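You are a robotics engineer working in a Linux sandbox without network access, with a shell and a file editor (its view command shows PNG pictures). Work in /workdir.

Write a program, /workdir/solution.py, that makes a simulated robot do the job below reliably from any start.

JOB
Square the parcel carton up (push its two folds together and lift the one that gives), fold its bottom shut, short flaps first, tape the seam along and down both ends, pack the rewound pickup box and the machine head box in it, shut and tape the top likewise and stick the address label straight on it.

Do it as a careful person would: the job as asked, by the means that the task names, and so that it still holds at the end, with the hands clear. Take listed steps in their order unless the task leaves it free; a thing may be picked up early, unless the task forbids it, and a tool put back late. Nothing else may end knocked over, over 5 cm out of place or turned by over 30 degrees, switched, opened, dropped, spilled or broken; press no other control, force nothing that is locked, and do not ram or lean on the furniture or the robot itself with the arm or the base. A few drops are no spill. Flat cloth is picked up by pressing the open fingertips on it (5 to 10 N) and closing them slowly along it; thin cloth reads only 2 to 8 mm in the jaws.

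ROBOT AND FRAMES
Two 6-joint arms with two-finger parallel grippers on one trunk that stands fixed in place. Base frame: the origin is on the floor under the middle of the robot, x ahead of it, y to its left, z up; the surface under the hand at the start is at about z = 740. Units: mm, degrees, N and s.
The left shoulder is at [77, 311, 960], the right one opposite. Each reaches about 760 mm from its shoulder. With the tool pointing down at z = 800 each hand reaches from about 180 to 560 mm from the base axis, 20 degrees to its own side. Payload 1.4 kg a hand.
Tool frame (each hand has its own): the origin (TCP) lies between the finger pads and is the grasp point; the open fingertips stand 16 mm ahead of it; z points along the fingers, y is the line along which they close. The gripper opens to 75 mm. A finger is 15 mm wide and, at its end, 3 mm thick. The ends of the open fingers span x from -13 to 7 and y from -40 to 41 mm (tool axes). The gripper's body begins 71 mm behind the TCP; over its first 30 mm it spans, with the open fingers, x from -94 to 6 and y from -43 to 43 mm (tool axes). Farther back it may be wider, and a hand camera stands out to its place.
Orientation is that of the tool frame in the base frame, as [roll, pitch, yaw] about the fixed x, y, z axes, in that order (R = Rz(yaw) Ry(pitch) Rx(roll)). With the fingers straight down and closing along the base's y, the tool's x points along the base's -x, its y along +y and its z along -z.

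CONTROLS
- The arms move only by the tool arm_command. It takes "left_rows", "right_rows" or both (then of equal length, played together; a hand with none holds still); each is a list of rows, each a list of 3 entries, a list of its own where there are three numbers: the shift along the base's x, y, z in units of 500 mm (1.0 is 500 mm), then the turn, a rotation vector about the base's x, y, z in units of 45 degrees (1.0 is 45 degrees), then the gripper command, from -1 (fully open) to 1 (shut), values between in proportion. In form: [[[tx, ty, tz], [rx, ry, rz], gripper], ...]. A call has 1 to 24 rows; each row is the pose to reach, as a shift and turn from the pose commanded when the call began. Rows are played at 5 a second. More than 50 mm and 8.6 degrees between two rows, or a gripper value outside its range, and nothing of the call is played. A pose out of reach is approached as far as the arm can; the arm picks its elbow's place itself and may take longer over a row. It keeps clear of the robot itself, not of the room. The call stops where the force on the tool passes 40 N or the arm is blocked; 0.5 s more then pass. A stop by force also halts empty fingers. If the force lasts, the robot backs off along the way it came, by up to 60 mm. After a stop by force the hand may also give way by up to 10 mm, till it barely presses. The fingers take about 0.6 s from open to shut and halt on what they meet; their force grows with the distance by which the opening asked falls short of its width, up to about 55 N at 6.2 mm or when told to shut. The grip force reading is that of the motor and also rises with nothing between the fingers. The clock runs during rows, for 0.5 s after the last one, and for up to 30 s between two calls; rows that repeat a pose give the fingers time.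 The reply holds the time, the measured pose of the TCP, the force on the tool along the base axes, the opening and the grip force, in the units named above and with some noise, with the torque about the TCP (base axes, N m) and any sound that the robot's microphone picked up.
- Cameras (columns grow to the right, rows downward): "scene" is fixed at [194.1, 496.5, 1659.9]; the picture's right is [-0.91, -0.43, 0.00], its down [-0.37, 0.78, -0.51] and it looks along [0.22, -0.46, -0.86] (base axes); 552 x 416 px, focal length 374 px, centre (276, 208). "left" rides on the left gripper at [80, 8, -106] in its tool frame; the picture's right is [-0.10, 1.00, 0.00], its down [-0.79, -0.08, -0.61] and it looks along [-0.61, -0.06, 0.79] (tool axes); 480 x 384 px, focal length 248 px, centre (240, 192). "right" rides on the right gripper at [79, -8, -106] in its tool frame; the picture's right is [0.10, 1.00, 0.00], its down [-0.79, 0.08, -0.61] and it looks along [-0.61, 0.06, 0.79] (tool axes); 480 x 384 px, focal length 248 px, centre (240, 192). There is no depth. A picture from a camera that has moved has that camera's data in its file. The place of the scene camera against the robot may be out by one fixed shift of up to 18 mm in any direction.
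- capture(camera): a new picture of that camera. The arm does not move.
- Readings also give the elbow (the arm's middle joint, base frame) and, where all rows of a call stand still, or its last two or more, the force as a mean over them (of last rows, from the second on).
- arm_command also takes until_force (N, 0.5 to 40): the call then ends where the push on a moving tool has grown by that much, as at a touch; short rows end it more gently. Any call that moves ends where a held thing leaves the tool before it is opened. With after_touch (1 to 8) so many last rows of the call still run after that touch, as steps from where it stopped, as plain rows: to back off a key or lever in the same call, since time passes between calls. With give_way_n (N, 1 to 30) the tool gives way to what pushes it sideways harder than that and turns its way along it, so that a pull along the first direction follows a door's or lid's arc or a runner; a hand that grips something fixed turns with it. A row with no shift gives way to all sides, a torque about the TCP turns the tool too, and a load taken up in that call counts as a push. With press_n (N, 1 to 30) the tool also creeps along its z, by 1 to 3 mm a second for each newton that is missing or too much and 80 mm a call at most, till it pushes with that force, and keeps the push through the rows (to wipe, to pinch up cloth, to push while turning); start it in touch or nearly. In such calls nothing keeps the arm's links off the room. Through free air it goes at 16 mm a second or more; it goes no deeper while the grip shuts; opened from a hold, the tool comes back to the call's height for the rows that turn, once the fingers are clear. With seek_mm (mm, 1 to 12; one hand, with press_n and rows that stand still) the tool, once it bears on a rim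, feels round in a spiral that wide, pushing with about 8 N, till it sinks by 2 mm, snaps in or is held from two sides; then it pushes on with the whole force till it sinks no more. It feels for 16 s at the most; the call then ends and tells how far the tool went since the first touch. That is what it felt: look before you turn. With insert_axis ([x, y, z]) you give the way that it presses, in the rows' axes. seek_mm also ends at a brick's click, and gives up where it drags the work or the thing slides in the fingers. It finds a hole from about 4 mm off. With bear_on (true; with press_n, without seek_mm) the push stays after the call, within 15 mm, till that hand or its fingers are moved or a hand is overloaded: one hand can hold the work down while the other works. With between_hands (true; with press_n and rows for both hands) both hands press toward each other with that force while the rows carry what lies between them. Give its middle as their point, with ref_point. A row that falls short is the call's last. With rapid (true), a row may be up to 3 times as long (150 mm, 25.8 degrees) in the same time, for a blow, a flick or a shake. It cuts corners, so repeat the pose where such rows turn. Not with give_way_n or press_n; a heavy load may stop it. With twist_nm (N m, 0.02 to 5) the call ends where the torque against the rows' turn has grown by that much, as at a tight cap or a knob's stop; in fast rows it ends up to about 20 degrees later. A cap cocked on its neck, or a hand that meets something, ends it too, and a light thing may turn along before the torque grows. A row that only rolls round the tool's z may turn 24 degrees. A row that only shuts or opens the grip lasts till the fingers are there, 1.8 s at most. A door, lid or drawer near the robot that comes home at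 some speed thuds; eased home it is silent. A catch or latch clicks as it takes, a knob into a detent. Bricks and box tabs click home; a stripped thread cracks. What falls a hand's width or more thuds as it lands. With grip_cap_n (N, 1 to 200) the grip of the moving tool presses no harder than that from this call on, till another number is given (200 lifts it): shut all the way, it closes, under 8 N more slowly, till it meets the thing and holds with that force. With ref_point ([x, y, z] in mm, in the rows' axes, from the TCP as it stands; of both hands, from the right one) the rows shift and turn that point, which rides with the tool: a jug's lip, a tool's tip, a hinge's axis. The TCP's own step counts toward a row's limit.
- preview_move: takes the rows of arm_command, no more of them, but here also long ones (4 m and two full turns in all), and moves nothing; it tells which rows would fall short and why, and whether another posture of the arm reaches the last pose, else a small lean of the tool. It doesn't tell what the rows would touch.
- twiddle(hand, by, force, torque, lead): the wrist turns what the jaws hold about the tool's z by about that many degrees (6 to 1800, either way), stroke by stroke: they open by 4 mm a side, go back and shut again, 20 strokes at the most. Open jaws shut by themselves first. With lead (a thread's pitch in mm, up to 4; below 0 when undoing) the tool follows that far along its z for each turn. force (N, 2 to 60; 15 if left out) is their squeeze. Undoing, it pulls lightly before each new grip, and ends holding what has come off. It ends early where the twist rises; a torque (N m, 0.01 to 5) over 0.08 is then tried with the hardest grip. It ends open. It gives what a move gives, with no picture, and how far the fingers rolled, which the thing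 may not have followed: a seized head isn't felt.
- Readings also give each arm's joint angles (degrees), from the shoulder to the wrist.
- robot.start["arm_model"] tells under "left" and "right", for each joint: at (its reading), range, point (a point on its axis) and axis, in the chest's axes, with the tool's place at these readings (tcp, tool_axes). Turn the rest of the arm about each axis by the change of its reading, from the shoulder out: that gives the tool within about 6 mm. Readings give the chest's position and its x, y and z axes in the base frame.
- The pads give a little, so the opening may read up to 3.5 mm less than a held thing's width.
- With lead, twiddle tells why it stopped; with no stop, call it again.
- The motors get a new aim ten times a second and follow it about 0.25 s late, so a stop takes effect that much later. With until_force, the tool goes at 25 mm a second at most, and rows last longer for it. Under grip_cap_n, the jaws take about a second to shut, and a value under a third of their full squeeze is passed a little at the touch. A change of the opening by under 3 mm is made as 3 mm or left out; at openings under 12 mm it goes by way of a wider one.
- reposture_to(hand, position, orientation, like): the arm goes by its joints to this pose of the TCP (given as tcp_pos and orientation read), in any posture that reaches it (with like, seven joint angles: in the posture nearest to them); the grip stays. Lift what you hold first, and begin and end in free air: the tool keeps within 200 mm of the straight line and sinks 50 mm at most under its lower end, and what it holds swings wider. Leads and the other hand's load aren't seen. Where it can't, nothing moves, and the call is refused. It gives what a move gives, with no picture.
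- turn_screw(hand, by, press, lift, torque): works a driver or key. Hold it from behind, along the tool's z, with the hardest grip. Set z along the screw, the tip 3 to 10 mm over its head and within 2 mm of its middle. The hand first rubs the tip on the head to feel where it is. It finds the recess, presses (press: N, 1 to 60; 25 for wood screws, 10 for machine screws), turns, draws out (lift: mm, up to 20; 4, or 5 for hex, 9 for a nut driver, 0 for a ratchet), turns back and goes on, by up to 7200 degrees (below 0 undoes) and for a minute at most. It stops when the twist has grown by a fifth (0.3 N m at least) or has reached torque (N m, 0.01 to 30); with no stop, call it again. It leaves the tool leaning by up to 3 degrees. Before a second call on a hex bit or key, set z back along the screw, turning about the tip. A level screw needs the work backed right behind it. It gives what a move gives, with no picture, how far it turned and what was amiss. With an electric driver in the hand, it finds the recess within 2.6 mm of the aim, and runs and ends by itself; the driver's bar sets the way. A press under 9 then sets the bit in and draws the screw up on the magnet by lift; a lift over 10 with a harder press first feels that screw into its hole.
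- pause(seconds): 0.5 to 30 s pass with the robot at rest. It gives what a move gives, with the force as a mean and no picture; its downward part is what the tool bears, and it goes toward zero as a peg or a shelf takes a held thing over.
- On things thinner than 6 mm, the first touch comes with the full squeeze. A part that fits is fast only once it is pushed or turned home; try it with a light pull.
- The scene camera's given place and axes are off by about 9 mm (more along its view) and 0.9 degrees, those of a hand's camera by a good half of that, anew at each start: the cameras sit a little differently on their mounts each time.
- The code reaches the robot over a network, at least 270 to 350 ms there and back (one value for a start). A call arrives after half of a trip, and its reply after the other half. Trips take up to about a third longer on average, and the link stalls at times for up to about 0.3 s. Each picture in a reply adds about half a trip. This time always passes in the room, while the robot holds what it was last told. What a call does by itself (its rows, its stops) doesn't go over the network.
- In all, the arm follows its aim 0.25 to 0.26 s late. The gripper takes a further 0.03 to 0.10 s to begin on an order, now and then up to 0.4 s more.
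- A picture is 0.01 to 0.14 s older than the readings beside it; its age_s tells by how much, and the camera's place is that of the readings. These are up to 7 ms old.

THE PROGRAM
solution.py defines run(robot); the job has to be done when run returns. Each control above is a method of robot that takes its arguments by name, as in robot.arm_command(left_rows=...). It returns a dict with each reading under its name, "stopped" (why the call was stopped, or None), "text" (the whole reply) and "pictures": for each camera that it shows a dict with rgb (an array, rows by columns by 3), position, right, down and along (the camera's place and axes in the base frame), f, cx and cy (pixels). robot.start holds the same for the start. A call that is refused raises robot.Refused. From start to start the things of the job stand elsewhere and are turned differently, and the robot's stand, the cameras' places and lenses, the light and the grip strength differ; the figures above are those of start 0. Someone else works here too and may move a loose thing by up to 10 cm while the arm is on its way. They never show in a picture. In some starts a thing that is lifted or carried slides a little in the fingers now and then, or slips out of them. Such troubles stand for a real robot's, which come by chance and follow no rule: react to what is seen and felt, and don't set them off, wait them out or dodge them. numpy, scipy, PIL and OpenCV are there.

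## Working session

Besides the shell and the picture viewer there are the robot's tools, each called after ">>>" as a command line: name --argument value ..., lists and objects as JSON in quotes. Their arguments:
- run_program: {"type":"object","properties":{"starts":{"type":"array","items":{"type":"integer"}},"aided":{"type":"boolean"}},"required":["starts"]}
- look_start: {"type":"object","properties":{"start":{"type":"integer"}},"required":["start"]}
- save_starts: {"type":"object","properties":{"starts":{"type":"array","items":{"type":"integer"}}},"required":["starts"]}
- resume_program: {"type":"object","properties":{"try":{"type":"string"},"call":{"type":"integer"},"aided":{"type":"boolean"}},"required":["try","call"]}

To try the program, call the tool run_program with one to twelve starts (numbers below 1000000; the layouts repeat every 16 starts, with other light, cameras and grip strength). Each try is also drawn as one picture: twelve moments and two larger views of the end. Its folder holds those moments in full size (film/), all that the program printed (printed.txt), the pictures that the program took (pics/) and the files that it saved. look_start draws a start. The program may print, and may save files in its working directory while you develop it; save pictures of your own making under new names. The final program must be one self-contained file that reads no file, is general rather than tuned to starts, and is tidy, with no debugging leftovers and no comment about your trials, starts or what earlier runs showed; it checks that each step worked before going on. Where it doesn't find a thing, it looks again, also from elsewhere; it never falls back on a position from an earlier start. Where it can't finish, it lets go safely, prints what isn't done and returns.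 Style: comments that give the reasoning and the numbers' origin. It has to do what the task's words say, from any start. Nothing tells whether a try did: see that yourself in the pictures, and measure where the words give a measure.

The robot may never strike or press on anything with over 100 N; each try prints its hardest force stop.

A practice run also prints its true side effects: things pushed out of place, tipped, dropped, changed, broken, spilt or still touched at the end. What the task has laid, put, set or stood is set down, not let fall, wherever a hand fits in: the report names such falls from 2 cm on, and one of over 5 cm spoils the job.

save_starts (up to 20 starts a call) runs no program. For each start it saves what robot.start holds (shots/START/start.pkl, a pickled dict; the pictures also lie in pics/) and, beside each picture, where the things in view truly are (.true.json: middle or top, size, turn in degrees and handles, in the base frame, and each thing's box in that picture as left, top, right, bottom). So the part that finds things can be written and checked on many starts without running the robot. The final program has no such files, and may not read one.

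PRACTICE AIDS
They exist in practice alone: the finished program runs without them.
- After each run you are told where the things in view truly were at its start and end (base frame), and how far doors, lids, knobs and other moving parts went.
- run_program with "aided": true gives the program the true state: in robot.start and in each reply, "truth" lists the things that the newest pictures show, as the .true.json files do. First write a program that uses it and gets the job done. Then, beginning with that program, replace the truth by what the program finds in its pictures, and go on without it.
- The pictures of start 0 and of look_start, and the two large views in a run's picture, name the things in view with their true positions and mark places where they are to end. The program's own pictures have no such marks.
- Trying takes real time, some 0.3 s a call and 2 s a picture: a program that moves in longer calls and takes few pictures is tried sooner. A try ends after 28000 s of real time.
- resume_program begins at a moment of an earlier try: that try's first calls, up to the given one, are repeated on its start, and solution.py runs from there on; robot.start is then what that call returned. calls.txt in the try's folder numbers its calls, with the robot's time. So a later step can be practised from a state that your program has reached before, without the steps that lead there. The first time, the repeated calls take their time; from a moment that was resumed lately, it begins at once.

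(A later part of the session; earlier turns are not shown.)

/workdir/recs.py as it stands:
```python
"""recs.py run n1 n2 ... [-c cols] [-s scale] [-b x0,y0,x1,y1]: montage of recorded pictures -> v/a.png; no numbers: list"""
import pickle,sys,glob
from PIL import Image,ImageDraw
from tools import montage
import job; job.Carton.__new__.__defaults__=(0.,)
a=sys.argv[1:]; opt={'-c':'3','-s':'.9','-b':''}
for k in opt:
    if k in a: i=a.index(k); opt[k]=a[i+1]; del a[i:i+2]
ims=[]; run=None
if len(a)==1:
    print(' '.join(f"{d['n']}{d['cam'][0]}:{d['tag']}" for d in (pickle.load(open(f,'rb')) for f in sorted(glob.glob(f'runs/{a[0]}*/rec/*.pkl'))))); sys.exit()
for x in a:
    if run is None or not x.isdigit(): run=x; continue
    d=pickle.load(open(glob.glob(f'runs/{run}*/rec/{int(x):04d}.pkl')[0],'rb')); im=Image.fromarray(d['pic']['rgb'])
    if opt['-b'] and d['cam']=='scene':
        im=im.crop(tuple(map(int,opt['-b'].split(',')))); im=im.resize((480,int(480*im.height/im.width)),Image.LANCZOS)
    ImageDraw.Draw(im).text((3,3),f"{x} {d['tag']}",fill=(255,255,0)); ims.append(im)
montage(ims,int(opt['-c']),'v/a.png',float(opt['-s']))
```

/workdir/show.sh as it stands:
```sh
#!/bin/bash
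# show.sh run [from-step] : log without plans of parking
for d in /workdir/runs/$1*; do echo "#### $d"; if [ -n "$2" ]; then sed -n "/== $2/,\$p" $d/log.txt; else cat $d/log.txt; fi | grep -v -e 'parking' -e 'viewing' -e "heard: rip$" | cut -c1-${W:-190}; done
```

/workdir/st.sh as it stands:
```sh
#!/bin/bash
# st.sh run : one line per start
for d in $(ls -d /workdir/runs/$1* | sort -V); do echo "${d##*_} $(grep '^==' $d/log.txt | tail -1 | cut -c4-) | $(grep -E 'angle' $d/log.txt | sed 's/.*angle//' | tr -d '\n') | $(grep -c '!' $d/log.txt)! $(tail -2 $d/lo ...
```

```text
truly, parts that move: parcel carton left bottom flap turns from 90 (shut) to 0 (open) degrees: 0 at the start, 0 to 130.2 on the way, 89.7 at the end; parcel carton front bottom flap turns from 90 (shut) to 0 (open) degrees: 0 at the start, -3.8 to 90.3 on the way, 89.9 at the end; parcel carton back bottom flap turns from 90 (shut) to 0 (open) degrees: 0 at the start, -33.8 to 90.3 on the way, 90 at the end; parcel carton left wall turns from 90 (shut) to 0 (open) degrees: 2 at the start, 2 to 135 on the way, 90.1 at the end; parcel carton right bottom flap turns from 90 (shut) to 0 (open) degrees: -0 at the start, -0 to 92.9 on the way, 89.7 at the end; parcel carton back wall turns from 90 (shut) to 0 (open) degrees: 178 at the start, 45 to 178 on the way, 89.9 at the end; parcel carton right wall turns from 90 (shut) to 0 (open) degrees: 2 at the start, 2 to 135 on the way, 90.1 at the end; parcel carton left top flap turns from 90 (shut) to 0 (open) degrees: 0 at the start, 0 to 0 on the way, 0 at the end
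failed in stand2

start 12: the program ran to its end; ended at 213 s after 112 calls; force stops 0; side effects: none; picture: runs/089_start12/film.png
truly, at the start (base frame, mm): rewound pickup box middle [421.0, -23.0, 772.0], turned 131.0 degrees; parcel carton inside top [343.0, -240.0, 818.0], turned -90.0 degrees; machine head box middle [490.0, 36.0, 769.0], turned 131.0 degrees; address label middle [354.0, 124.0, 827.0], turned 41.0 degrees; parcel carton left bottom flap middle [303.0, -205.0, 748.0], turned to 0.0 degrees (shut 90.0, open 0.0); parcel carton front bottom flap middle [299.0, -240.0, 742.0], turned to 0.0 degrees (shut 90.0, open 0.0); parcel carton left wall middle [388.0, -205.0, 748.0], turned to 2.0 degrees (shut 90.0, open 0.0); parcel carton back bottom flap middle [299.0, -390.0, 751.0], turned to 0.0 degrees (shut 90.0, open 0.0); parcel carton back wall middle [388.0, -390.0, 751.0], turned to 178.0 degrees (shut 90.0, open 0.0); parcel carton left top flap middle [473.0, -205.0, 748.0], turned to 0.0 degrees (shut 90.0, open 0.0); parcel carton front top flap middle [477.0, -240.0, 742.0], turned to 0.0 degrees (shut 90.0, open 0.0); parcel carton back top flap middle [477.0, -390.0, 751.0], turned to 0.0 degrees (shut 90.0, open 0.0); label feeder middle [337.0, 143.0, 789.0], turned 41.0 degrees; olive work board middle [398.0, 73.0, 746.0], turned 41.0 degrees; carton leaflet middle [728.0, -310.0, 873.0], turned -90.0 degrees; red tape gun middle [428.0, -630.0, 769.0], turned 0.0 degrees
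truly, at the end (base frame, mm): parcel carton middle [351.0, -241.0, 742.0], turned -84.0 degrees; rewound pickup box middle [422.0, -21.0, 772.0], turned 131.0 degrees; machine head box middle [490.0, 36.0, 769.0], turned 131.0 degrees; address label middle [354.0, 124.0, 827.0], turned 41.0 degrees; parcel carton back bottom flap middle [263.0, -262.0, 895.0], turned to 0.5 degrees (shut 90.0, open 0.0); parcel carton back wall middle [352.0, -253.0, 895.0], turned to 94.8 degrees (shut 90.0, open 0.0); parcel carton left bottom flap middle [255.0, -144.0, 819.0], turned to 0.0 degrees (shut 90.0, open 0.0); parcel carton right bottom flap middle [278.0, -367.0, 818.0], turned to -0.1 degrees (shut 90.0, open 0.0); parcel carton front bottom flap middle [262.0, -250.0, 743.0], turned to 1.3 degrees (shut 90.0, open 0.0); parcel carton left wall middle [340.0, -135.0, 819.0], turned to 85.2 degrees (shut 90.0, open 0.0); parcel carton right wall middle [363.0, -358.0, 818.0], turned to 85.2 degrees (shut 90.0, open 0.0); parcel carton back top flap middle [440.0, -244.0, 896.0], turned to -1.3 degrees (shut 90.0, open 0.0); label feeder middle [337.0, 144.0, 789.0], turned 41.0 degrees; parcel carton left top flap middle [424.0, -127.0, 819.0], turned to 1.3 degrees (shut 90.0, open 0.0); parcel carton right top flap middle [447.0, -349.0, 818.0], turned to 0.0 degrees (shut 90.0, open 0.0); parcel carton front top flap middle [439.0, -231.0, 742.0], turned to 0.1 degrees (shut 90.0, open 0.0)
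truly, parts that move: parcel carton left bottom flap turns from 90 (shut) to 0 (open) degrees: 0 at the start, 0 to 0 on the way, 0 at the end; parcel carton front bottom flap turns from 90 (shut) to 0 (open) degrees: 0 at the start, 0 to 1.7 on the way, 1.3 at the end; parcel carton left wall turns from 90 (shut) to 0 (open) degrees: 2 at the start, 2 to 135 on the way, 85.2 at the end; parcel carton back bottom flap turns from 90 (shut) to 0 (open) degrees: 0 at the start, 0 to 0.5 on the way, 0.5 at the end; parcel carton back wall turns from 90 (shut) to 0 (open) degrees: 178 at the start, 45 to 178 on the way, 94.8 at the end; parcel carton left top flap turns from 90 (shut) to 0 (open) degrees: 0 at the start, 0 to 4.4 on the way, 1.3 at the end; parcel carton front top flap turns from 90 (shut) to 0 (open) degrees: 0 at the start, 0 to 0.1 on the way, 0.1 at the end; parcel carton back top flap turns from 90 (shut) to 0 (open) degrees: 0 at the start, -1.5 to 0.4 on the way, -1.3 at the end
failed in stand1

start 13: the program ran to its end; ended at 327 s after 176 calls; force stops 0; side effects: parcel left bottom is still touched; parcel back bottom is still touched; parcel right bottom is still touched; picture: runs/089_start13/film.png
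truly, at the start (base frame, mm): parcel carton middle [493.0, -21.0, 742.0], turned -90.0 degrees; rewound pickup box middle [606.0, 382.0, 772.0], turned -90.0 degrees; parcel carton inside top [448.0, -21.0, 818.0], turned -90.0 degrees; machine head box middle [516.0, 382.0, 769.0], turned -90.0 degrees; address label middle [561.0, 227.0, 827.0], turned 180.0 degrees; parcel carton front bottom flap middle [404.0, -21.0, 742.0], turned to 0.0 degrees (shut 90.0, open 0.0); parcel carton left bottom flap middle [408.0, 15.0, 748.0], turned to 0.0 degrees (shut 90.0, open 0.0); parcel carton back bottom flap middle [404.0, -170.0, 751.0], turned to 0.0 degrees (shut 90.0, open 0.0); parcel carton left wall middle [493.0, 14.0, 748.0], turned to 2.0 degrees (shut 90.0, open 0.0); parcel carton back wall middle [493.0, -171.0, 751.0], turned to 178.0 degrees (shut 90.0, open 0.0); parcel carton left top flap middle [578.0, 14.0, 748.0], turned to 0.0 degrees (shut 90.0, open 0.0); parcel carton front top flap middle [582.0, -21.0, 742.0], turned to 0.0 degrees (shut 90.0, open 0.0); parcel carton back top flap middle [582.0, -171.0, 751.0], turned to 0.0 degrees (shut 90.0, open 0.0); label feeder middle [561.0, 201.0, 789.0], turned 180.0 degrees
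truly, at the end (base frame, mm): parcel carton middle [400.0, -154.0, 866.0], turned -46.0 degrees; rewound pickup box middle [606.0, 382.0, 772.0], turned -90.0 degrees; parcel carton inside top [455.0, -100.0, 911.0], turned -46.0 degrees; machine head box middle [516.0, 382.0, 769.0], turned -90.0 degrees; address label middle [561.0, 227.0, 827.0], turned 180.0 degrees; parcel carton left bottom flap middle [394.0, -38.0, 944.0], turned to 35.0 degrees (shut 90.0, open 0.0); parcel carton back bottom flap middle [518.0, -48.0, 954.0], turned to -6.0 degrees (shut 90.0, open 0.0); parcel carton front bottom flap middle [400.0, -154.0, 955.0], turned to -1.4 degrees (shut 90.0, open 0.0); parcel carton left wall middle [379.0, -22.0, 866.0], turned to 87.6 degrees (shut 90.0, open 0.0); parcel carton back wall middle [514.0, -51.0, 866.0], turned to 92.4 degrees (shut 90.0, open 0.0); parcel carton right bottom flap middle [516.0, -160.0, 937.0], turned to 51.4 degrees (shut 90.0, open 0.0); parcel carton left top flap middle [379.0, -23.0, 781.0], turned to 0.0 degrees (shut 90.0, open 0.0); parcel carton right wall middle [536.0, -182.0, 866.0], turned to 87.6 degrees (shut 90.0, open 0.0); parcel carton back top flap middle [510.0, -55.0, 777.0], turned to 9.4 degrees (shut 90.0, open 0.0); parcel carton front top flap middle [399.0, -155.0, 778.0], turned to -2.9 degrees (shut 90.0, open 0.0); parcel carton right top flap middle [535.0, -183.0, 781.0], turned to -0.0 degrees (shut 90.0, open 0.0)
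truly, parts that move: parcel carton front bottom flap turns from 90 (shut) to 0 (open) degrees: 0 at the start, -1.6 to 0.8 on the way, -1.4 at the end; parcel carton left bottom flap turns from 90 (shut) to 0 (open) degrees: 0 at the start, 0 to 81.4 on the way, 35 at the end; parcel carton back bottom flap turns from 90 (shut) to 0 (open) degrees: 0 at the start, -16.7 to 16.2 on the way, -6 at the end; parcel carton left wall turns from 90 (shut) to 0 (open) degrees: 2 at the start, 2 to 135 on the way, 87.6 at the end; parcel carton back wall turns from 90 (shut) to 0 (open) degrees: 178 at the start, 45 to 178 on the way, 92.4 at the end; parcel carton left top flap turns from 90 (shut) to 0 (open) degrees: 0 at the start, 0 to 0 on the way, 0 at the end; parcel carton front top flap turns from 90 (shut) to 0 (open) degrees: 0 at the start, -2.9 to 6.3 on the way, -2.9 at the end; parcel carton back top flap turns from 90 (shut) to 0 (open) degrees: 0 at the start, -6.1 to 10.1 on the way, 9.4 at the end
failed in shut1

start 14: the program ran to its end; ended at 495 s after 259 calls; force stops 0; side effects: parcel back bottom is still touched; parcel front bottom is still touched; picture: runs/089_start14/film.png
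truly, at the start (base frame, mm): rewound pickup box middle [482.0, 269.0, 772.0], turned -91.0 degrees; parcel carton inside top [366.0, -146.0, 818.0], turned -106.0 degrees; machine head box middle [393.0, 271.0, 769.0], turned -91.0 degrees; address label middle [435.0, 115.0, 827.0], turned 179.0 degrees; parcel carton left bottom flap middle [337.0, -101.0, 748.0], turned to 0.0 degrees (shut 90.0, open 0.0); parcel carton front bottom flap middle [323.0, -134.0, 742.0], turned to 0.0 degrees (shut 90.0, open 0.0); parcel carton left wall middle [418.0, -125.0, 748.0], turned to 2.0 degrees (shut 90.0, open 0.0); parcel carton back bottom flap middle [282.0, -278.0, 751.0], turned to 0.0 degrees (shut 90.0, open 0.0); parcel carton back wall middle [367.0, -302.0, 751.0], turned to 178.0 degrees (shut 90.0, open 0.0); parcel carton left top flap middle [500.0, -148.0, 748.0], turned to 0.0 degrees (shut 90.0, open 0.0); parcel carton front top flap middle [494.0, -183.0, 742.0], turned to 0.0 degrees (shut 90.0, open 0.0); label feeder middle [434.0, 89.0, 789.0], turned 179.0 degrees; parcel carton back top flap middle [452.0, -327.0, 751.0], turned to 0.0 degrees (shut 90.0, open 0.0); olive work board middle [436.0, 182.0, 746.0], turned 179.0 degrees
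truly, at the end (base frame, mm): parcel carton middle [310.0, -200.0, 866.0], turned -56.0 degrees; rewound pickup box middle [482.0, 269.0, 772.0], turned -91.0 degrees; parcel carton inside top [373.0, -157.0, 911.0], turned -56.0 degrees; machine head box middle [393.0, 271.0, 769.0], turned -91.0 degrees; parcel carton right bottom flap middle [418.0, -219.0, 913.0], turned to 90.0 degrees (shut 90.0, open 0.0); parcel carton front bottom flap middle [341.0, -178.0, 916.0], turned to 90.3 degrees (shut 90.0, open 0.0); parcel carton left bottom flap middle [332.0, -99.0, 913.0], turned to 90.0 degrees (shut 90.0, open 0.0); parcel carton back bottom flap middle [415.0, -136.0, 939.0], turned to 54.9 degrees (shut 90.0, open 0.0); parcel carton right wall middle [438.0, -252.0, 866.0], turned to 87.4 degrees (shut 90.0, open 0.0); parcel carton left wall middle [312.0, -67.0, 866.0], turned to 87.4 degrees (shut 90.0, open 0.0); parcel carton back wall middle [441.0, -119.0, 866.0], turned to 92.6 degrees (shut 90.0, open 0.0); label feeder middle [434.0, 89.0, 789.0], turned 179.0 degrees; olive work board middle [436.0, 182.0, 746.0], turned 179.0 degrees; carton leaflet middle [771.0, -199.0, 873.0], turned -99.0 degrees; red tape gun middle [508.0, -586.0, 769.0], turned 22.0 degrees
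truly, parts that move: parcel carton left bottom flap turns from 90 (shut) to 0 (open) degrees: 0 at the start, 0 to 133.2 on the way, 90 at the end; parcel carton front bottom flap turns from 90 (shut) to 0 (open) degrees: 0 at the start, -1.5 to 90.3 on the way, 90.3 at the end; parcel carton left wall turns from 90 (shut) to 0 (open) degrees: 2 at the start, 2 to 135 on the way, 87.4 at the end; parcel carton back bottom flap turns from 90 (shut) to 0 (open) degrees: 0 at the start, -17.3 to 54.9 on the way, 54.9 at the end; parcel carton back wall turns from 90 (shut) to 0 (open) degrees: 178 at the start, 45 to 178 on the way, 92.6 at the end; parcel carton left top flap turns from 90 (shut) to 0 (open) degrees: 0 at the start, 0 to 0.4 on the way, 0.4 at the end; parcel carton front top flap turns from 90 (shut) to 0 (open) degrees: 0 at the start, -0.5 to 10.8 on the way, 7.6 at the end; parcel carton back top flap turns from 90 (shut) to 0 (open) degrees: 0 at the start, -6.1 to 6.4 on the way, 1.2 at the end
failed in shut1
```

```bash
cd /workdir; ./st.sh 089
```

```text
start0 turn gun call 5 t7 real 8 |  | 1! job.Trouble: stopped in row 8 (right hand): the held thing left the tool; the commanded pose is now the measured one  
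start1 shut1 call 193 t347 real 464 |  2 2 84 | 0! job.Trouble: the far flap does not fold  
start2 stand2 call 515 t894 real 1657 |  2 2 2 3 2 5 4 81 | 20! job.Trouble: the right hand has missed the flap  
start4 flare1 call 167 t311 real 430 |  2 2 2 88 | 0! job.Trouble: the left hand has missed the flap  
start5 tape1 call 242 t437 real 710 |  2 2 85 | 1! job.Trouble: the seam is not taped  
start7 tape1 call 221 t416 real 649 |  86 | 1! job.Trouble: the seam is not taped  
start8 shut1 call 249 t463 real 652 |  2 2 2 2 2 86 | 0! job.Trouble: flaps  
start9 shut1 call 184 t325 real 427 |  2 2 2 85 | 0! job.Trouble: flaps  
start10 stand2 call 374 t716 real 1330 |  2 85 | 4! job.Trouble: the right hand finds no free way  
start12 stand1 call 105 t201 real 307 |  2 2 2 85 | 3! job.Trouble: the right hand finds no free way  
start13 shut1 call 162 t303 real 400 |  2 86 | 0! job.Trouble: flaps  
start14 shut1 call 216 t409 real 549 |  2 2 2 2 85 | 0! job.Trouble: the far flap does not fold  
```

```bash
cd /workdir; for k in 8 9 13; do ./show.sh 089_start$k stand1 | grep -v -e landing -e '^ *File' -e '^ *[~^]' -e '^ *self' -e '^ *try' | cut -c1-170; done
```

```text
#### /workdir/runs/089_start8
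== stand1 call 143 t264 real 349
   plan right stand (0, -15, -1, 20, 8) 21
#152 t280 pinched l:e[1 -0 -2]F[-0 0 2]o75 r:e[0 -1 2]F[-0 0 -1]o3 | bB=-12 fT=4 lW=84 in[399 -61 827] y-78 t4
#154 t286 hanging r:e[5 1 9]F[0 -0 -2]o3 | bB=3 lW=84 in[368 -197 929] y-48 t60
#164 t301 dragged r:e[5 -0 5]F[-1 -0 -1]o3 | bB=11 lW=86 in[446 -118 915] y-44 t89
== find2 call 166 t305 real 408
   found [453 -125 866] az 138 off [4 -5 0] shear 85.7 bB=6 lW=86 in[449 -121 911] y-42 t90
== place1 call 172 t317 real 422
== flare1 call 172 t317 real 422
   plan left flaring (75, -30, 1) 19
#181 t332 flared l:e[1 3 -18]F[-3 0 -3]o3 r:e[0 -0 -1]F[0 0 1]o75 | lW=84 in[452 -114 929] y-41 t118
   found [413 -139 866] az 127 off [-40 -14 0] shear 83.2 lW=83 in[408 -132 911] y-53 t90
== left1 call 190 t346 real 460
   plan right folding (0, 0, 12, 10) 22
#198 t363 folding 80 l:e[2 -2 0]F[0 0 -0]o75 r:e[0 1 4]F[-0 1 -4]o0 | bT=3 lB=79 lW=87 in[408 -132 911] y-53 t90
#202 t372 folded left r:e[5 11 22]F[1 2 -12]o0 | bT=13 fT=-3 lB=58 lW=92 in[408 -132 911] y-53 t89
== findl1 call 203 t376 real 505
   found [437 -190 866] az 119 off [23 -50 0] shear 86.0 lB=41 lW=86 in[434 -185 911] y-61 t90
== right1 call 209 t385 real 521
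   plan right folding (0, -12, -6, 0) 15
#217 t402 folding 80 l:e[1 -1 0]F[0 0 -0]o75 r:e[6 -6 17]F[1 -1 -6]o0 | lB=43 lW=87 rB=66 in[433 -186 911] y-62 t90
#221 t411 folded right r:e[8 -6 22]F[2 -0 -12]o0 | bT=8 fT=-6 lB=40 lW=86 rB=58 in[423 -168 911] y-62 t90
== findr1 call 222 t414 real 574
   found [410 -127 866] az 119 off [-27 62 0] shear 84.6 lB=40 lW=85 rB=34 in[406 -121 911] y-61 t90
== placer1 call 231 t430 real 598
   plan right dragging ('near', -15, 1) 5
#241 t449 dragged l:e[1 -1 1]F[0 0 -0]o75 r:e[-3 -0 0]F[1 -0 -1]o2 | lB=40 lW=84 rB=34 in[445 -114 913] y-47 t90
   found [451 -121 866] az 134 off [2 -1 0] shear 84.3 lB=40 lW=84 rB=34 in[446 -116 911] y-46 t90
== shut1 call 249 t463 real 652
   plan left corner (-55, 1) 18
#258 t474 corner l:e[-2 2 -1]F[1 -1 -3]o3 r:e[1 -0 -0]F[0 0 0]o75 | bB=-3 lB=40 lW=85 rB=34 in[446 -116 911] y-46 t96
   plan right flattening (-18, 10, 0) 5
#263 t487 flattened r:e[8 3 51]F[0 8 -13]o0 | bB=-4 bT=18 lB=39 lW=87 rB=38 in[446 -116 911] y-46 t92
Traceback (most recent call last):
job.Trouble: flaps

#### /workdir/runs/089_start9
== stand1 call 100 t178 real 260
   plan right stand (25, -15, -1, 20, 8) 24
#109 t193 pinched l:e[1 -1 -1]F[-0 0 1]o75 r:e[1 -2 3]F[-1 0 -2]o3 | bB=-14 fT=3 lW=84 in[423 -129 823] y-87 t3
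#111 t198 hanging r:e[4 -0 8]F[0 -0 -2]o2 | lW=82 in[372 -202 927] y-45 t60
#121 t213 dragged r:e[4 0 8]F[-0 -0 -1]o2 | bB=7 lW=81 in[446 -116 913] y-42 t88
== find2 call 123 t217 real 312
   found [459 -120 866] az 138 off [-6 0 0] shear 81.1 bB=4 lW=81 in[450 -112 911] y-42 t90
== place1 call 129 t226 real 320
== flare1 call 129 t226 real 320
   plan left flaring (75, -30, 1) 21
#138 t240 flared l:e[1 6 1]F[-2 -4 -8]o3 r:e[-0 -1 -0]F[0 0 0]o74 | bB=-17 bT=-6 lW=81 in[455 -99 919] y-44 t95
   found [459 -115 866] az 135 off [-0 5 0] shear 80.8 bB=-4 lW=81 in[450 -106 911] y-45 t90
== left1 call 147 t254 real 346
   plan right folding (0, -12, 12, 30) 23
#155 t269 folding 80 l:e[1 -2 -1]F[-0 0 0]o74 r:e[1 -1 -0]F[-0 1 -4]o0 | bB=-4 lB=82 lW=87 in[450 -106 911] y-45 t90
#159 t278 folded left r:e[12 8 28]F[0 2 -12]o0 | bB=-4 bT=3 lB=55 lW=86 in[450 -106 911] y-45 t90
== findl1 call 160 t281 real 376
   found [498 -160 866] az 131 off [39 -46 0] shear 85.6 bB=-4 lB=42 lW=86 in[494 -156 911] y-49 t90
== right1 call 165 t289 real 384
   plan right folding (0, -12, -18, -10) 13
#173 t304 folding 80 l:e[0 -1 -1]F[-0 0 0]o74 r:e[8 -1 16]F[0 -1 -5]o0 | bB=-4 lB=48 lW=86 rB=70 in[495 -157 911] y-49 t90
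#177 t313 folded right r:e[13 -6 25]F[2 0 -10]o0 | bB=-4 bT=11 fT=-3 lB=42 lW=85 rB=60 in[471 -117 922] y-46 t90
== findr1 call 178 t316 real 418
   found [452 -110 866] az 135 off [-46 50 0] shear 84.7 bB=-4 lB=42 lW=85 rB=36 in[447 -105 911] y-45 t90
== placer1 call 184 t325 real 427
== shut1 call 184 t325 real 427
   plan left corner (-75, 1) 19
#194 t339 corner l:e[-2 1 -1]F[2 -2 -4]o2 r:e[0 0 -1]F[0 -0 1]o75 | bB=-4 lB=41 lW=85 rB=36 in[448 -101 911] y-47 t90
   plan right flattening (-18, 10, 0) 5
#198 t348 flattened r:e[-5 10 56]F[2 5 -14]o0 | bB=-3 bT=5 fT=-3 lB=34 lW=87 rB=57 in[456 -101 911] y-46 t90
Traceback (most recent call last):
job.Trouble: flaps

#### /workdir/runs/089_start13
== stand1 call 77 t148 real 222
   plan right stand (0, -15, -1, 20, 8) 19
#86 t165 pinched l:e[-0 -2 -1]F[-0 0 1]o75 r:e[1 -0 5]F[1 0 -1]o3 | bB=-14 fT=3 lW=84 in[464 -92 824] y-87 t3
#88 t170 hanging r:e[3 0 9]F[1 0 -2]o3 | lW=84 in[369 -203 927] y-46 t60
#99 t187 dragged r:e[3 1 7]F[0 -0 -1]o3 | bB=8 lW=84 in[445 -120 913] y-43 t88
== find2 call 101 t191 real 288
   found [453 -124 866] az 138 off [-6 -4 0] shear 84.1 bB=4 lW=84 in[447 -119 911] y-42 t90
== place1 call 107 t200 real 296
== flare1 call 107 t200 real 296
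   plan left flaring (75, -30, 1) 20
#116 t216 flared l:e[5 6 -3]F[-2 -3 -6]o3 r:e[1 -0 -1]F[-0 0 1]o75 | bB=-17 bT=-6 lW=83 in[458 -105 920] y-41 t98
   found [455 -118 866] az 137 off [2 6 0] shear 83.1 bB=-4 lW=83 in[448 -112 911] y-43 t90
== left1 call 125 t229 real 324
   plan right folding (0, -12, 12, 30) 23
#133 t246 folding 80 l:e[1 -2 0]F[0 0 -0]o75 r:e[0 -1 -1]F[-0 1 -3]o0 | bB=-4 lB=81 lW=87 in[448 -112 911] y-43 t90
#137 t255 folded left r:e[7 7 27]F[1 3 -12]o0 | bB=-4 bT=9 lB=56 lW=86 in[448 -112 911] y-43 t90
== findl1 call 138 t258 real 351
   found [494 -158 866] az 131 off [39 -40 0] shear 85.8 bB=-4 lB=42 lW=86 in[490 -154 911] y-49 t90
== right1 call 143 t265 real 358
   plan right folding (0, -12, -18, -10) 13
#151 t281 folding 80 l:e[0 -1 0]F[0 0 -0]o75 r:e[8 1 16]F[1 -1 -5]o0 | bB=-4 lB=46 lW=86 rB=70 in[490 -156 911] y-50 t90
#155 t290 folded right r:e[12 -4 25]F[3 0 -10]o0 | bB=-4 bT=10 fT=-3 lB=42 lW=85 rB=59 in[464 -113 920] y-46 t90
== findr1 call 156 t293 real 391
   found [447 -108 866] az 135 off [-47 50 0] shear 84.7 bB=-4 lB=42 lW=85 rB=36 in[442 -103 911] y-45 t90
== placer1 call 162 t303 real 400
== shut1 call 162 t303 real 400
   plan left corner (-75, 1) 19
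#172 t318 corner l:e[1 2 -1]F[1 -1 -3]o3 r:e[0 -1 1]F[0 0 -0]o75 | bB=-6 lB=42 lW=85 rB=36 in[446 -99 914] y-46 t92
   plan right flattening (-18, 10, 0) 5
#176 t326 flattened r:e[-2 7 54]F[2 6 -14]o0 | bB=-6 bT=9 fT=-3 lB=35 lW=88 rB=51 in[455 -100 911] y-46 t90
Traceback (most recent call last):
job.Trouble: flaps
```

```bash
cd /workdir; ls old; grep -n -A32 'def fold_short' old/job12a.py | sed -n 1,34p | cut -c1-170; for r in 080 081 082; do ./show.sh $r | grep -E '####|fold' | cut -c1-150 | head -12; done
```

```text
bring_near.py
core.py
core9.py
dev.py
dry.py
ex.py
gun.py
job0.py
job10.py
job11a.py
job12a.py
job12b.py
job13a.py
job9.py
sq.py
sv.py
#### /workdir/runs/080_start1
#134 t252 folding 55 l:e[3 -1 -1]F[-0 0 1]o75 r:e[-7 -1 5]F[1 2 -7]o0 | bB=-6 bT=3 lB=54 lW=85 in[342 -224 911] y-62 t90
#138 t261 folded left r:e[3 8 27]F[3 4 -21]o0 | bB=-6 bT=6 fT=-6 lB=57 lW=86 in[342 -224 911] y-62 t90
#151 t286 folding 55 l:e[3 -1 -1]F[-0 0 1]o75 r:e[2 -4 2]F[-0 1 -4]o0 | bB=-6 lB=29 lW=83 rB=52 in[359 -301 911] y-66 t90
#155 t295 folded right r:e[6 -10 30]F[3 -2 -18]o0 | bB=-8 bT=4 lB=29 lW=82 rB=55 in[352 -257 922] y-65 t89
#185 t356 folding 55 r:e[-12 0 -1]F[2 -1 -7]o0 | fT=-102 lB=18 lW=86 rB=40 in[401 -238 906] y-54 t43
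#187 t359 folded near r:e[-21 -0 -20]F[0 0 -1]o0 | fT=-104 lB=18 lW=86 rB=40 in[400 -239 905] y-54 t42
   plan left folding (60, 40, 60, 0) 26
    self.fold_far()
  File "/workdir/job.py", line 660, in fold_far
#### /workdir/runs/080_start12
#79 t150 closing trouble a fingertip has missed its fold |  in[297 -257 818] y-86 t0
#### /workdir/runs/081_start15
#131 t245 folding 55 l:e[0 -0 0]F[0 0 -0]o75 r:e[-2 0 5]F[1 1 -6]o0 | bT=4 fB=-4 lB=52 lW=84 in[358 -110 911] y-56 t90
#133 t248 folding 90 r:e[-2 6 8]F[1 -0 -7]o0 | lB=51 lW=86 in[358 -110 911] y-56 t90
#135 t251 folded left r:e[-4 16 26]F[2 2 -15]o0 | bT=7 lB=61 lW=89 in[358 -110 911] y-56 t89
#148 t274 folding 55 l:e[0 -0 -0]F[0 0 -0]o75 r:e[-0 3 0]F[-0 -0 -5]o0 | lB=31 lW=85 rB=52 in[387 -168 911] y-59 t90
#150 t276 folding 90 r:e[2 -4 4]F[-0 1 -6]o0 | lB=31 lW=85 rB=52 in[371 -137 911] y-57 t90
#152 t279 folded right r:e[11 -5 27]F[4 -1 -15]o0 | bT=8 fT=-6 lB=31 lW=86 rB=58 in[381 -134 914] y-58 t90
#### /workdir/runs/082_start15
   plan right folding (0, 0, 6, 0) 21
#131 t246 folding 80 l:e[0 -0 0]F[0 0 -0]o75 r:e[-3 3 5]F[0 -0 -4]o0 | lB=78 lW=87 in[358 -110 911] y-56 t90
#135 t255 folded left r:e[-4 1 2]F[1 0 -6]o0 | lB=128 lW=87 in[358 -110 911] y-56 t88
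   plan right folding (0, 0, -6, 0) 21
#149 t283 folding 80 l:e[0 -0 0]F[0 0 -0]o75 r:e[1 -2 4]F[1 -0 -4]o0 | lB=82 lW=87 rB=79 in[371 -127 911] y-62 t90
#153 t292 folded right r:e[-0 -2 3]F[1 -0 -6]o0 | lB=69 lW=87 rB=132 in[368 -119 911] y-62 t90
   plan right folding (8, 0, 0, -30) 9
#180 t346 folding 44 r:e[-5 -4 -2]F[2 1 -5]o0 | bB=44 fB=43 lB=87 lW=89 rB=87 in[373 -126 911] y-63 t90
#182 t349 folded near r:e[-28 -13 -4]F[7 4 -16]o0 | bB=45 fB=20 fT=-8 lB=86 lW=89 rB=87 in[391 -115 911] y-58 t90
   plan left folding (45, 50, -150, 0) 27
#199 t384 folded far l:e[7 4 1]F[-2 -1 -7]o0 | bB=90 fB=19 fT=-16 lB=90 lW=88 rB=90 in[398 -103 910] y-53 t89
```

```bash
cd /workdir; for k in 1 2 5 7 10 14; do echo "## $k"; ./show.sh 089_start$k flare1 | sed '/== shut1/q' | grep -E 'flar|fold|found|dragg' | grep -v '==' | sed 's/l:e[^ ]* [^ ]* [^ ]* [^ ]* [^ ]*o7[45] //; s/ shear.*//' | cut -c1-130; done
```

```text
## 1
   plan left flaring (75, -45, 1) 16
#131 t234 flared l:e[-8 1 3]F[-1 -3 -8]o3 r:e[-0 -1 -1]F[0 0 1]o75 | bB=-20 lW=79 in[338 -228 913] y-58 t91
   found [346 -242 866] az 121 off [4 5 0]
   plan right folding (0, 0, 12, 10) 22
#148 t264 folding 80 r:e[-3 -1 2]F[0 2 -5]o0 | bB=-5 bT=3 lB=76 lW=88 in[338 -229 911] y-59 t90
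#152 t273 folded left r:e[-1 15 26]F[4 3 -19]o0 | bB=-5 bT=7 fT=-6 lB=67 lW=87 in[338 -229 911] y-59 t90
   found [367 -302 866] az 113 off [21 -60 0]
   plan right folding (0, -12, 0, 0) 12
#165 t297 folding 80 r:e[2 -6 13]F[1 -2 -6]o0 | bB=-5 lB=41 lW=86 rB=75 in[364 -303 911] y-68 t90
#169 t306 folded right r:e[-3 -0 -1]F[0 -0 -5]o0 | bB=-6 lB=39 lW=86 rB=134 in[362 -287 911] y-71 t90
   found [365 -297 866] az 109 off [-2 5 0]
   plan right dragging ('near', -30, -1) 15
#185 t334 dragged r:e[-1 -1 1]F[0 -0 -1]o2 | bB=-6 lB=39 lW=87 rB=72 in[354 -251 912] y-60 t91
   found [354 -256 866] az 120 off [-6 -6 0]
## 2
   plan left flaring (75, -30, 1) 21
#278 t476 flared l:e[-0 2 -2]F[-2 -2 -7]o3 r:e[-1 -0 0]F[0 0 -0]o75 | bB=-23 bT=-4 lW=82 in[348 -120 915] y-57 t93
   found [351 -129 866] az 122 off [-2 4 0]
   plan right folding (0, 0, 6, 0) 21
#295 t505 folding 80 r:e[-3 3 8]F[0 1 -5]o0 | bB=-4 lB=78 lW=87 in[344 -123 911] y-63 t90
#299 t513 folded left r:e[-1 2 3]F[-0 1 -6]o0 | bB=-4 lB=130 lW=87 in[344 -123 911] y-63 t90
   found [355 -142 866] az 117 off [4 -13 0]
   plan right folding (0, 0, -6, 0) 21
#313 t541 folding 80 r:e[-0 -3 3]F[0 -0 -4]o0 | bB=-4 lB=79 lW=87 rB=77 in[353 -139 911] y-63 t90
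#317 t550 folded right r:e[6 -16 26]F[4 1 -17]o0 | bB=-4 bT=6 fT=-5 lB=70 lW=87 rB=63 in[353 -139 911] y-63 t90
   found [334 -91 866] az 116 off [-21 51 0]
   plan right dragging ('near', 0, -1) 6
#334 t579 dragged r:e[-1 -3 2]F[-0 1 -2]o3 | bB=-4 lB=69 lW=88 rB=39 in[358 -124 912] y-58 t91
   found [358 -129 866] az 122 off [-2 -9 0]
## 5
   plan left flaring (75, -30, 1) 20
#125 t221 flared l:e[3 2 1]F[-3 -2 -7]o2 r:e[-2 -1 -1]F[0 0 0]o75 | bB=-19 lW=84 in[340 -122 917] y-50 t94
   found [337 -134 866] az 129 off [-9 -4 0]
   plan right folding (0, 0, 6, 0) 21
#141 t249 folding 80 r:e[-4 0 2]F[0 1 -4]o0 | bB=-3 lB=80 lW=87 in[331 -127 911] y-51 t90
#145 t258 folded left r:e[-3 2 2]F[0 0 -5]o0 | bB=-3 lB=132 lW=87 in[331 -127 911] y-51 t90
   found [344 -140 866] az 125 off [7 -6 0]
   plan right folding (0, 0, 0, 0) 17
#159 t286 folding 80 r:e[2 -1 6]F[0 -1 -5]o0 | bB=-3 lB=78 lW=87 rB=79 in[341 -138 911] y-55 t90
#163 t295 folded right r:e[-1 -2 2]F[0 -0 -5]o0 | bB=-3 lB=71 lW=88 rB=136 in[341 -138 911] y-55 t90
   found [343 -143 866] az 125 off [-1 -3 0]
   plan right dragging ('near', 0, -1) 6
#179 t320 dragged r:e[-2 -1 4]F[0 0 -2]o2 | bB=-3 lB=71 lW=88 rB=72 in[354 -124 913] y-55 t91
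   found [352 -130 866] az 125 off [-8 -10 0]
## 7
   plan left flaring (75, -30, 1) 18
#104 t190 flared l:e[5 6 -3]F[-3 -3 -7]o3 r:e[0 0 0]F[-0 -0 -0]o75 | bB=-16 bT=-6 lW=86 in[368 -107 921] y-53 t99
   found [355 -117 866] az 124 off [-2 4 0]
   plan right folding (0, 0, 6, 0) 21
#121 t221 folding 80 r:e[-3 3 8]F[0 0 -5]o0 | bB=-4 lB=78 lW=87 in[355 -114 911] y-57 t90
#125 t230 folded left r:e[-1 -0 3]F[0 1 -6]o0 | bB=-4 lB=133 lW=88 in[355 -114 911] y-57 t90
   found [365 -127 866] az 123 off [10 -10 0]
   plan right folding (0, 0, -6, 0) 21
#139 t260 folding 80 r:e[2 -1 7]F[1 -1 -5]o0 | bB=-4 lB=78 lW=87 rB=73 in[360 -121 911] y-57 t90
#143 t269 folded right r:e[8 -11 24]F[3 1 -15]o0 | bB=-4 bT=7 fT=-6 lB=71 lW=87 rB=62 in[360 -121 911] y-57 t90
   found [336 -73 866] az 122 off [-29 54 0]
   plan right dragging ('near', 0, -1) 6
#159 t296 dragged r:e[-2 -2 1]F[0 1 -1]o2 | bB=-3 lB=71 lW=87 rB=37 in[359 -122 913] y-57 t91
   found [357 -127 866] az 123 off [-3 -7 0]
## 10
   plan left flaring (75, -30, 1) 18
#122 t231 flared l:e[1 2 -0]F[-2 -2 -7]o3 r:e[-0 1 -0]F[0 -0 0]o75 | bB=-21 bT=-4 lW=86 in[351 -122 911] y-53 t94
   found [347 -129 866] az 126 off [-7 -3 0]
   plan right folding (0, 0, 6, 0) 21
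#144 t277 folding 80 r:e[-4 4 7]F[0 -0 -5]o0 | bB=-3 lB=78 lW=87 in[343 -124 911] y-54 t90
#148 t286 folded left r:e[-1 1 2]F[-0 0 -6]o0 | bB=-3 lB=130 lW=87 in[343 -124 911] y-54 t90
   found [353 -136 866] az 125 off [6 -7 0]
   plan right folding (0, 0, -6, -10) 18
#166 t326 folding 80 r:e[2 1 12]F[3 -2 -7]o0 | bB=-3 lB=74 lW=87 rB=70 in[351 -133 911] y-55 t90
#170 t335 folded right r:e[9 -10 26]F[3 1 -16]o0 | bB=-3 bT=6 fT=-5 lB=70 lW=87 rB=61 in[336 -97 923] y-55 t90
   found [321 -83 866] az 125 off [-32 53 0]
   plan right dragging ('near', 0, 1) 6
#190 t372 dragged r:e[-3 -2 3]F[1 0 -2]o3 | bB=-3 lB=70 lW=87 rB=36 in[352 -122 912] y-56 t91
   found [353 -126 866] az 124 off [-7 -6 0]
## 14
   plan left flaring (75, -30, 1) 19
#172 t324 flared l:e[3 7 -3]F[-3 -3 -7]o3 r:e[-0 -0 0]F[0 0 -0]o75 | bB=-17 bT=-6 lW=82 in[381 -140 919] y-50 t97
   found [377 -154 866] az 128 off [12 15 0]
   plan right folding (0, 0, 6, 0) 21
#188 t353 folding 80 r:e[-2 0 3]F[-0 1 -4]o0 | bB=-5 lB=79 lW=87 in[370 -145 911] y-52 t90
#192 t362 folded left r:e[-0 -1 4]F[-0 1 -7]o0 | bB=-5 lB=133 lW=87 in[370 -145 911] y-52 t90
   found [384 -161 866] az 125 off [7 -7 0]
   plan right folding (6, -12, -6, 0) 18
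#205 t388 folding 80 r:e[4 -6 10]F[0 0 -6]o0 | bB=-5 lB=71 lW=87 rB=74 in[381 -158 911] y-55 t90
#209 t397 folded right r:e[-3 1 2]F[1 -1 -6]o0 | bB=-5 lB=70 lW=88 rB=132 in[381 -158 911] y-55 t90
   found [376 -150 866] az 125 off [-8 11 0]
```

```bash
cd /workdir; f(){ grep -v -e landing -e '^ *File' -e '^ *[~^]' -e '^ *self' -e '^ *try' -e Traceback| sed 's/[lr]:e[^ ]* [^ ]* [^ ]* [^ ]* [^ ]*o7[45] //' | cut -c1-${1:-160}; }; for k in 5 7 14; do ./show.sh 089_start$k shut1 | f | head -24; done
```

```text
#### /workdir/runs/089_start5
== shut1 call 186 t329 real 466
   plan left corner (-75, 1) 26
#196 t344 corner l:e[0 3 -1]F[2 -3 -4]o2 | bB=-6 lB=71 lW=88 rB=72 in[345 -130 912] y-55 t91
   plan right flattening (-12, 5, 8) 8
#200 t353 flattened r:e[-2 -1 -0]F[-0 2 -3]o0 | bB=-7 lB=93 lW=88 rB=102 in[345 -130 911] y-55 t90
#204 t360 latched l:e[-0 1 -1]F[1 0 -3]o2 r:e[-2 -0 -2]F[0 -1 1]o0 | bB=43 lB=84 lW=87 rB=89 in[349 -130 912] y-54 t90
   plan right folding (12, 0, 0, -50) 15
#209 t376 folding 60 r:e[-12 -7 4]F[1 1 -6]o0 | bB=45 fB=53 lB=88 lW=89 rB=87 in[352 -133 911] y-54 t90
#211 t380 folding 28 r:e[-1 1 -0]F[0 1 -0]o0 | bB=45 fB=26 lB=86 lW=89 rB=87 in[357 -131 911] y-53 t90
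#213 t383 folding 54 r:e[-3 -0 2]F[3 1 -5]o0 | bB=45 fB=51 lB=87 lW=90 rB=87 in[357 -131 911] y-53 t90
#215 t386 folded near r:e[-2 1 11]F[5 3 -14]o0 | bB=45 fB=90 lB=90 lW=90 rB=90 in[357 -131 911] y-53 t90
   plan left folding (75, 40, -30, 0) 28
#223 t406 closing far 47 5 l:e[-6 -5 0]F[-3 -1 -2]o0 r:e[0 4 10]F[7 3 -17]o0 | bB=50 fB=90 lB=90 lW=90 rB=90 in[360 -129 911] y-53 t90
#224 t408 closing far 70 5 l:e[-2 -2 -2]F[-2 -0 -3]o0 | bB=70 fB=90 lB=90 lW=90 rB=90 in[360 -129 911] y-53 t90
#225 t409 closing far 90 5 l:e[-0 -1 0]F[-1 -0 -5]o0 | bB=87 fB=90 lB=90 lW=90 rB=90 in[360 -129 911] y-53 t90
#227 t410 folded far l:e[-0 -1 -3]F[-1 1 -5]o0 | bB=90 fB=90 lB=90 lW=90 rB=90 in[360 -129 911] y-53 t90
#232 t419 shut l:e[1 0 -3]F[-1 1 -7]o50 r:e[-1 -0 -3]F[-1 -0 1]o0 | bB=90 fB=90 lB=90 lW=90 rB=90 in[359 -130 911] y-53 t90
== take1 call 232 t419 real 669
   confirm gun moved [2 6 0]
#242 t437 gun taken r:e[1 -1 -1]F[-1 -0 0]o22 | bB=90 fB=89 lB=90 lW=90 rB=90 in[358 -131 911] y-53 t90
== tape1 call 242 t437 real 710
   confirm carton moved [7 -2 0]
  #246 ! stopped in row 5 (right hand): the held thing left the tool; the commanded pose is now the measured one stopped in row 5 (right hand): the held thing l
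#### /workdir/runs/089_start7
== shut1 call 166 t307 real 421
   plan left corner (-75, 1) 24
#176 t322 corner l:e[-0 0 -1]F[0 -0 -3]o3 | bB=-6 lB=71 lW=87 rB=37 in[358 -121 913] y-58 t91
   plan right flattening (-12, 5, 8) 8
#180 t332 flattened r:e[-8 9 23]F[2 2 -8]o0 | bB=-7 bT=12 fB=-5 lB=73 lW=93 rB=77 in[375 -134 911] y-56 t91
#184 t340 latched l:e[-6 -18 31]F[4 2 -5]o4 r:e[-2 2 -0]F[0 -2 1]o0 | bB=26 lB=80 lW=89 rB=86 in[375 -134 911] y-56 t80
   plan right folding (12, 0, 0, -50) 15
#188 t354 folding 60 r:e[-11 -6 5]F[1 0 -7]o0 | bB=44 fB=49 lB=87 lW=90 rB=87 in[375 -134 911] y-56 t90
#190 t358 folding 28 r:e[-1 -0 -1]F[-0 0 0]o0 | bB=45 fB=24 lB=86 lW=90 rB=86 in[372 -132 914] y-53 t90
#192 t361 folding 54 r:e[-1 2 4]F[3 1 -5]o0 | bB=45 fB=45 lB=86 lW=90 rB=86 in[370 -132 913] y-53 t90
#194 t364 folded near r:e[4 5 5]F[-0 -1 -6]o0 | bB=45 fB=88 lB=90 lW=90 rB=90 in[370 -132 913] y-54 t90
   plan left folding (75, 40, -30, 0) 26
#202 t385 closing far 44 5 l:e[-4 -2 -1]F[-3 -1 -2]o0 r:e[2 0 1]F[4 1 -11]o0 | bB=44 fB=90 fT=3 lB=90 lW=91 rB=90 in[370 -132 913] y-54 t90
#203 t386 closing far 61 5 l:e[1 -0 4]F[-2 -3 -6]o0 | bB=63 fB=90 fT=3 lB=90 lW=91 rB=90 in[370 -132 913] y-54 t90
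#204 t388 closing far 76 5 l:e[1 0 6]F[-1 -2 -7]o0 | bB=80 fB=90 fT=3 lB=90 lW=91 rB=90 in[370 -132 913] y-54 t90
#206 t389 folded far l:e[1 0 5]F[-0 -2 -8]o0 | bB=90 fB=90 fT=3 lB=90 lW=91 rB=90 in[367 -138 911] y-54 t90
#211 t398 shut l:e[7 -4 8]F[-0 -0 -9]o50 r:e[-1 -0 -3]F[-1 -0 1]o0 | bB=90 fB=90 fT=3 lB=90 lW=91 rB=90 in[368 -137 911] y-54 t90
== take1 call 211 t398 real 608
   confirm gun moved [10 -9 0]
#221 t416 gun taken r:e[-1 2 -1]F[-0 -0 0]o22 | bB=90 fB=90 fT=3 lB=90 lW=91 rB=90 in[368 -137 911] y-54 t90
== tape1 call 221 t416 real 649
   confirm carton moved [10 -8 0]
  #226 ! stopped in row 1 (right hand): the held thing left the tool; the commanded pose is now the measured one heard: thud stopped in row 1 (right hand): the 
#### /workdir/runs/089_start14
== shut1 call 216 t409 real 549
   plan left corner (-75, 1) 25
#226 t424 corner l:e[-3 1 -1]F[2 -3 -4]o3 | bB=-5 lB=70 lW=87 rB=70 in[385 -138 915] y-56 t93
   plan right flattening (-12, 5, 8) 8
#230 t433 flattened r:e[-1 -2 -2]F[0 2 -3]o0 | bB=-8 bT=6 lB=94 lW=87 rB=102 in[384 -139 911] y-56 t90
#234 t440 latched l:e[5 6 7]F[2 -2 -4]o3 r:e[-0 0 -3]F[0 -1 1]o0 | bB=47 fT=3 lB=84 lW=87 rB=91 in[384 -139 911] y-56 t90
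   plan right folding (12, 0, -6, -70) 16
#239 t457 folding 60 r:e[-15 -9 4]F[2 1 -6]o0 | bB=48 fB=49 lB=88 lW=89 rB=88 in[385 -149 911] y-58 t90
#241 t461 folding 28 r:e[-0 0 0]F[0 0 -0]o0 | bB=48 fB=24 lB=86 lW=89 rB=87 in[389 -147 911] y-57 t90
#243 t464 folding 54 r:e[-0 1 4]F[3 1 -5]o0 | bB=48 fB=45 lB=87 lW=89 rB=87 in[388 -149 911] y-57 t90
#245 t467 folded near r:e[8 4 3]F[-2 -1 -4]o0 | bB=48 fB=84 lB=89 lW=89 rB=89 in[387 -149 911] y-57 t90
   plan left folding (75, 40, -30, 0) 28
#253 t487 closing far 40 5 l:e[-3 -0 1]F[-3 -2 -3]o0 r:e[-0 -1 -3]F[2 1 -9]o0 | bB=41 fB=90 fT=5 lB=90 lW=87 rB=90 in[377 -154 911] y-56 t90
#254 t489 closing far 45 5 l:e[13 2 8]F[-3 -3 -5]o0 | bB=47 fB=90 fT=6 lB=90 lW=87 rB=90 in[375 -156 911] y-56 t90
#255 t490 closing far 46 6 l:e[14 1 9]F[-4 -3 -7]o0 | bB=49 fB=90 fT=7 lB=90 lW=87 rB=90 in[374 -156 911] y-56 t90
#256 t491 closing far 48 7 l:e[14 2 10]F[-4 -4 -8]o0 | bB=50 fB=90 fT=7 lB=90 lW=87 rB=90 in[374 -156 911] y-56 t90
#257 t492 closing far 48 8 l:e[15 3 10]F[-5 -4 -9]o0 | bB=51 fB=90 fT=8 lB=90 lW=87 rB=90 in[373 -157 911] y-56 t90
#258 t493 closing far 50 9 l:e[14 3 9]F[-5 -4 -9]o0 | bB=53 fB=90 fT=8 lB=90 lW=87 rB=90 in[373 -157 911] y-56 t90
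    raise Trouble('the far flap does not fold')
job.Trouble: the far flap does not fold
```

```bash
cd /workdir; for k in 0 5 7; do echo "## $k"; grep -A3 '!' runs/089_start$k/log.txt | cut -c1-330 | head -5; cat runs/089_start$k/printed.txt | head -5; python3 recs.py 089_start$k | tr ' ' '\n' | tail -12 | tr '\n' ' '; echo; done; ls runs/089_start7 runs/089_start7/film | head -70 | tr '\n' ' '; grep -h 'gun taken' runs/089*/log.txt | cut -c1-100
```

```text
## 0
  #16 ! stopped in row 8 (right hand): the held thing left the tool; the commanded pose is now the measured one heard: thud stopped in row 8 (right hand): the held thing left the tool; the commanded pose is now the measured one
main
    try: step(); break
         ~~~~^^
failed in turn gun
5s:survey 8s:confirm gun 9l:confirm gun 10r:confirm gun 14s:gun taken 15r:gun taken 
## 5
  #246 ! stopped in row 5 (right hand): the held thing left the tool; the commanded pose is now the measured one stopped in row 5 (right hand): the held thing left the tool; the commanded pose is now the measured one
#247 t445 closing trouble stopped in row 5 (right hand): the held thing left the tool; the commanded pose is now the measured one r:e[-0 -0 -0]F[-0 -1 -5]o0 | bB=76 fB=65 lB=89 lW=89 rB=89 in[359 -133 911] y-53 t90
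#260 t468 roll [-163 -34 -8] [-417 88 -233] [0 -0 -5] | bB=82 fB=74 lB=89 lW=89 rB=89 in[359 -133 911] y-53 t90
#260 t468 closing trouble the roller has left the seam | bB=82 fB=74 lB=89 lW=89 rB=89 in[359 -133 911] y-53 t90
failed in tape1
258r:align 260s:rolling 263s:confirm carton 264l:confirm carton 265r:confirm carton 267l:align 268s:align 269r:align 271s:rolling 
## 7
  #226 ! stopped in row 1 (right hand): the held thing left the tool; the commanded pose is now the measured one heard: thud stopped in row 1 (right hand): the held thing left the tool; the commanded pose is now the measured one
#227 t429 closing trouble stopped in row 1 (right hand): the held thing left the tool; the commanded pose is now the measured one r:e[0 0 0]F[-0 0 -4]o0 | bB=68 fB=75 lB=89 lW=91 rB=89 in[372 -144 911] y-54 t90
   confirm carton moved [4 -7 0]
#238 t443 roll [-162 -29 -16] [-430 26 -234] [0 -0 -4] | bB=77 fB=81 lB=89 lW=91 rB=89 in[371 -142 912] y-54 t90
failed in tape1
236r:align 238s:rolling 241s:confirm carton 242l:confirm carton 243r:confirm carton 245l:align 246s:align 247r:align 249s:rolling 
runs/089_start7: calls.txt ck_find2_89_t165.70.pkl ck_findl1_126_t233.40.pkl ck_findr1_144_t272.40.pkl ck_flare1_95_t176.20.pkl ck_left1_113_t204.10.pkl ck_place1_95_t176.20.pkl ck_placer1_149_t280.20.pkl ck_right1_131_t241.20.pkl ck_shut1_166_t307.20.pkl ck_spot_6_t10.80.pkl ck_square_23_t36.80.pkl ck_stand1_64_t117.50.pkl ck_survey_0_t0.00.pkl ck_take1_211_t398.40.pkl ck_tape1_221_t416.40.pkl ck_turn_gun_6_t10.80.pkl film film.png log.txt pics printed.txt rec solution.py  runs/089_start7/film: 00_0s.png 01_35s.png 02_78s.png 03_125s.png 04_177s.png 05_242s.png 06_308s.png 07_340s.png 08_364s.png 09_417s.png 10_444s.png 11_462s.png #15 t23 gun taken l:e[0 -1 -1]F[0 -0 1]o75 r:e[1 -1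 -2]F[-0 0 1]o22 |  in[478 -128 818] y-108 t0
#15 t22 gun taken l:e[-0 1 -1]F[0 -0 1]o75 r:e[2 -1 -4]F[-0 0 1]o22 |  in[356 -224 818] y-83 t0
#16 t28 gun taken l:e[-0 -1 1]F[0 0 -0]o75 r:e[1 1 -3]F[-0 0 2]o22 |  in[360 -75 818] y-86 t0
#254 t499 gun taken r:e[1 1 -2]F[-1 -0 1]o22 | bB=90 fB=89 lB=90 lW=90 rB=90 in[360 -127 911] y-53 t
#15 t22 gun taken l:e[-0 -0 -2]F[0 0 1]o75 r:e[1 -0 -4]F[-0 0 2]o22 |  in[343 -240 818] y-90 t0
#15 t25 gun taken l:e[1 -1 -1]F[0 0 0]o75 r:e[-1 -1 -3]F[-0 0 1]o22 |  in[448 -21 818] y-90 t0
#15 t24 gun taken l:e[-2 2 0]F[0 -0 -0]o75 r:e[1 -0 -3]F[-0 -0 1]o22 |  in[366 -146 818] y-106 t0
#15 t22 gun taken l:e[0 2 -2]F[0 -0 1]o75 r:e[-0 1 -3]F[-0 0 2]o22 |  in[395 -196 818] y-125 t0
#396 t693 gun taken r:e[1 1 -1]F[-1 -0 0]o22 | bB=90 fB=90 lB=90 lW=90 rB=90 in[367 -133 911] y-58 t
#15 t24 gun taken l:e[-1 -2 -1]F[0 0 0]o75 r:e[-1 -0 -3]F[-0 0 2]o22 |  in[414 -105 818] y-78 t0
#15 t24 gun taken l:e[-0 -0 0]F[0 -0 -0]o75 r:e[2 -2 -4]F[-0 0 1]o22 |  in[418 -137 818] y-86 t0
#242 t437 gun taken r:e[1 -1 -1]F[-1 -0 0]o22 | bB=90 fB=89 lB=90 lW=90 rB=90 in[358 -131 911] y-53 
#16 t24 gun taken l:e[1 -0 -2]F[-0 -0 1]o75 r:e[-0 -1 -2]F[-0 0 1]o22 |  in[420 -71 818] y-76 t0
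#221 t416 gun taken r:e[-1 2 -1]F[-0 -0 0]o22 | bB=90 fB=90 fT=3 lB=90 lW=91 rB=90 in[368 -137 911] 
#16 t23 gun taken l:e[-1 2 -1]F[0 -0 1]o75 r:e[1 0 -4]F[-1 -0 1]o22 |  in[512 -234 818] y-112 t0
#15 t22 gun taken l:e[-0 -1 -2]F[0 -0 1]o75 r:e[1 -1 -3]F[-1 0 1]o22 |  in[506 -174 818] y-94 t0
```

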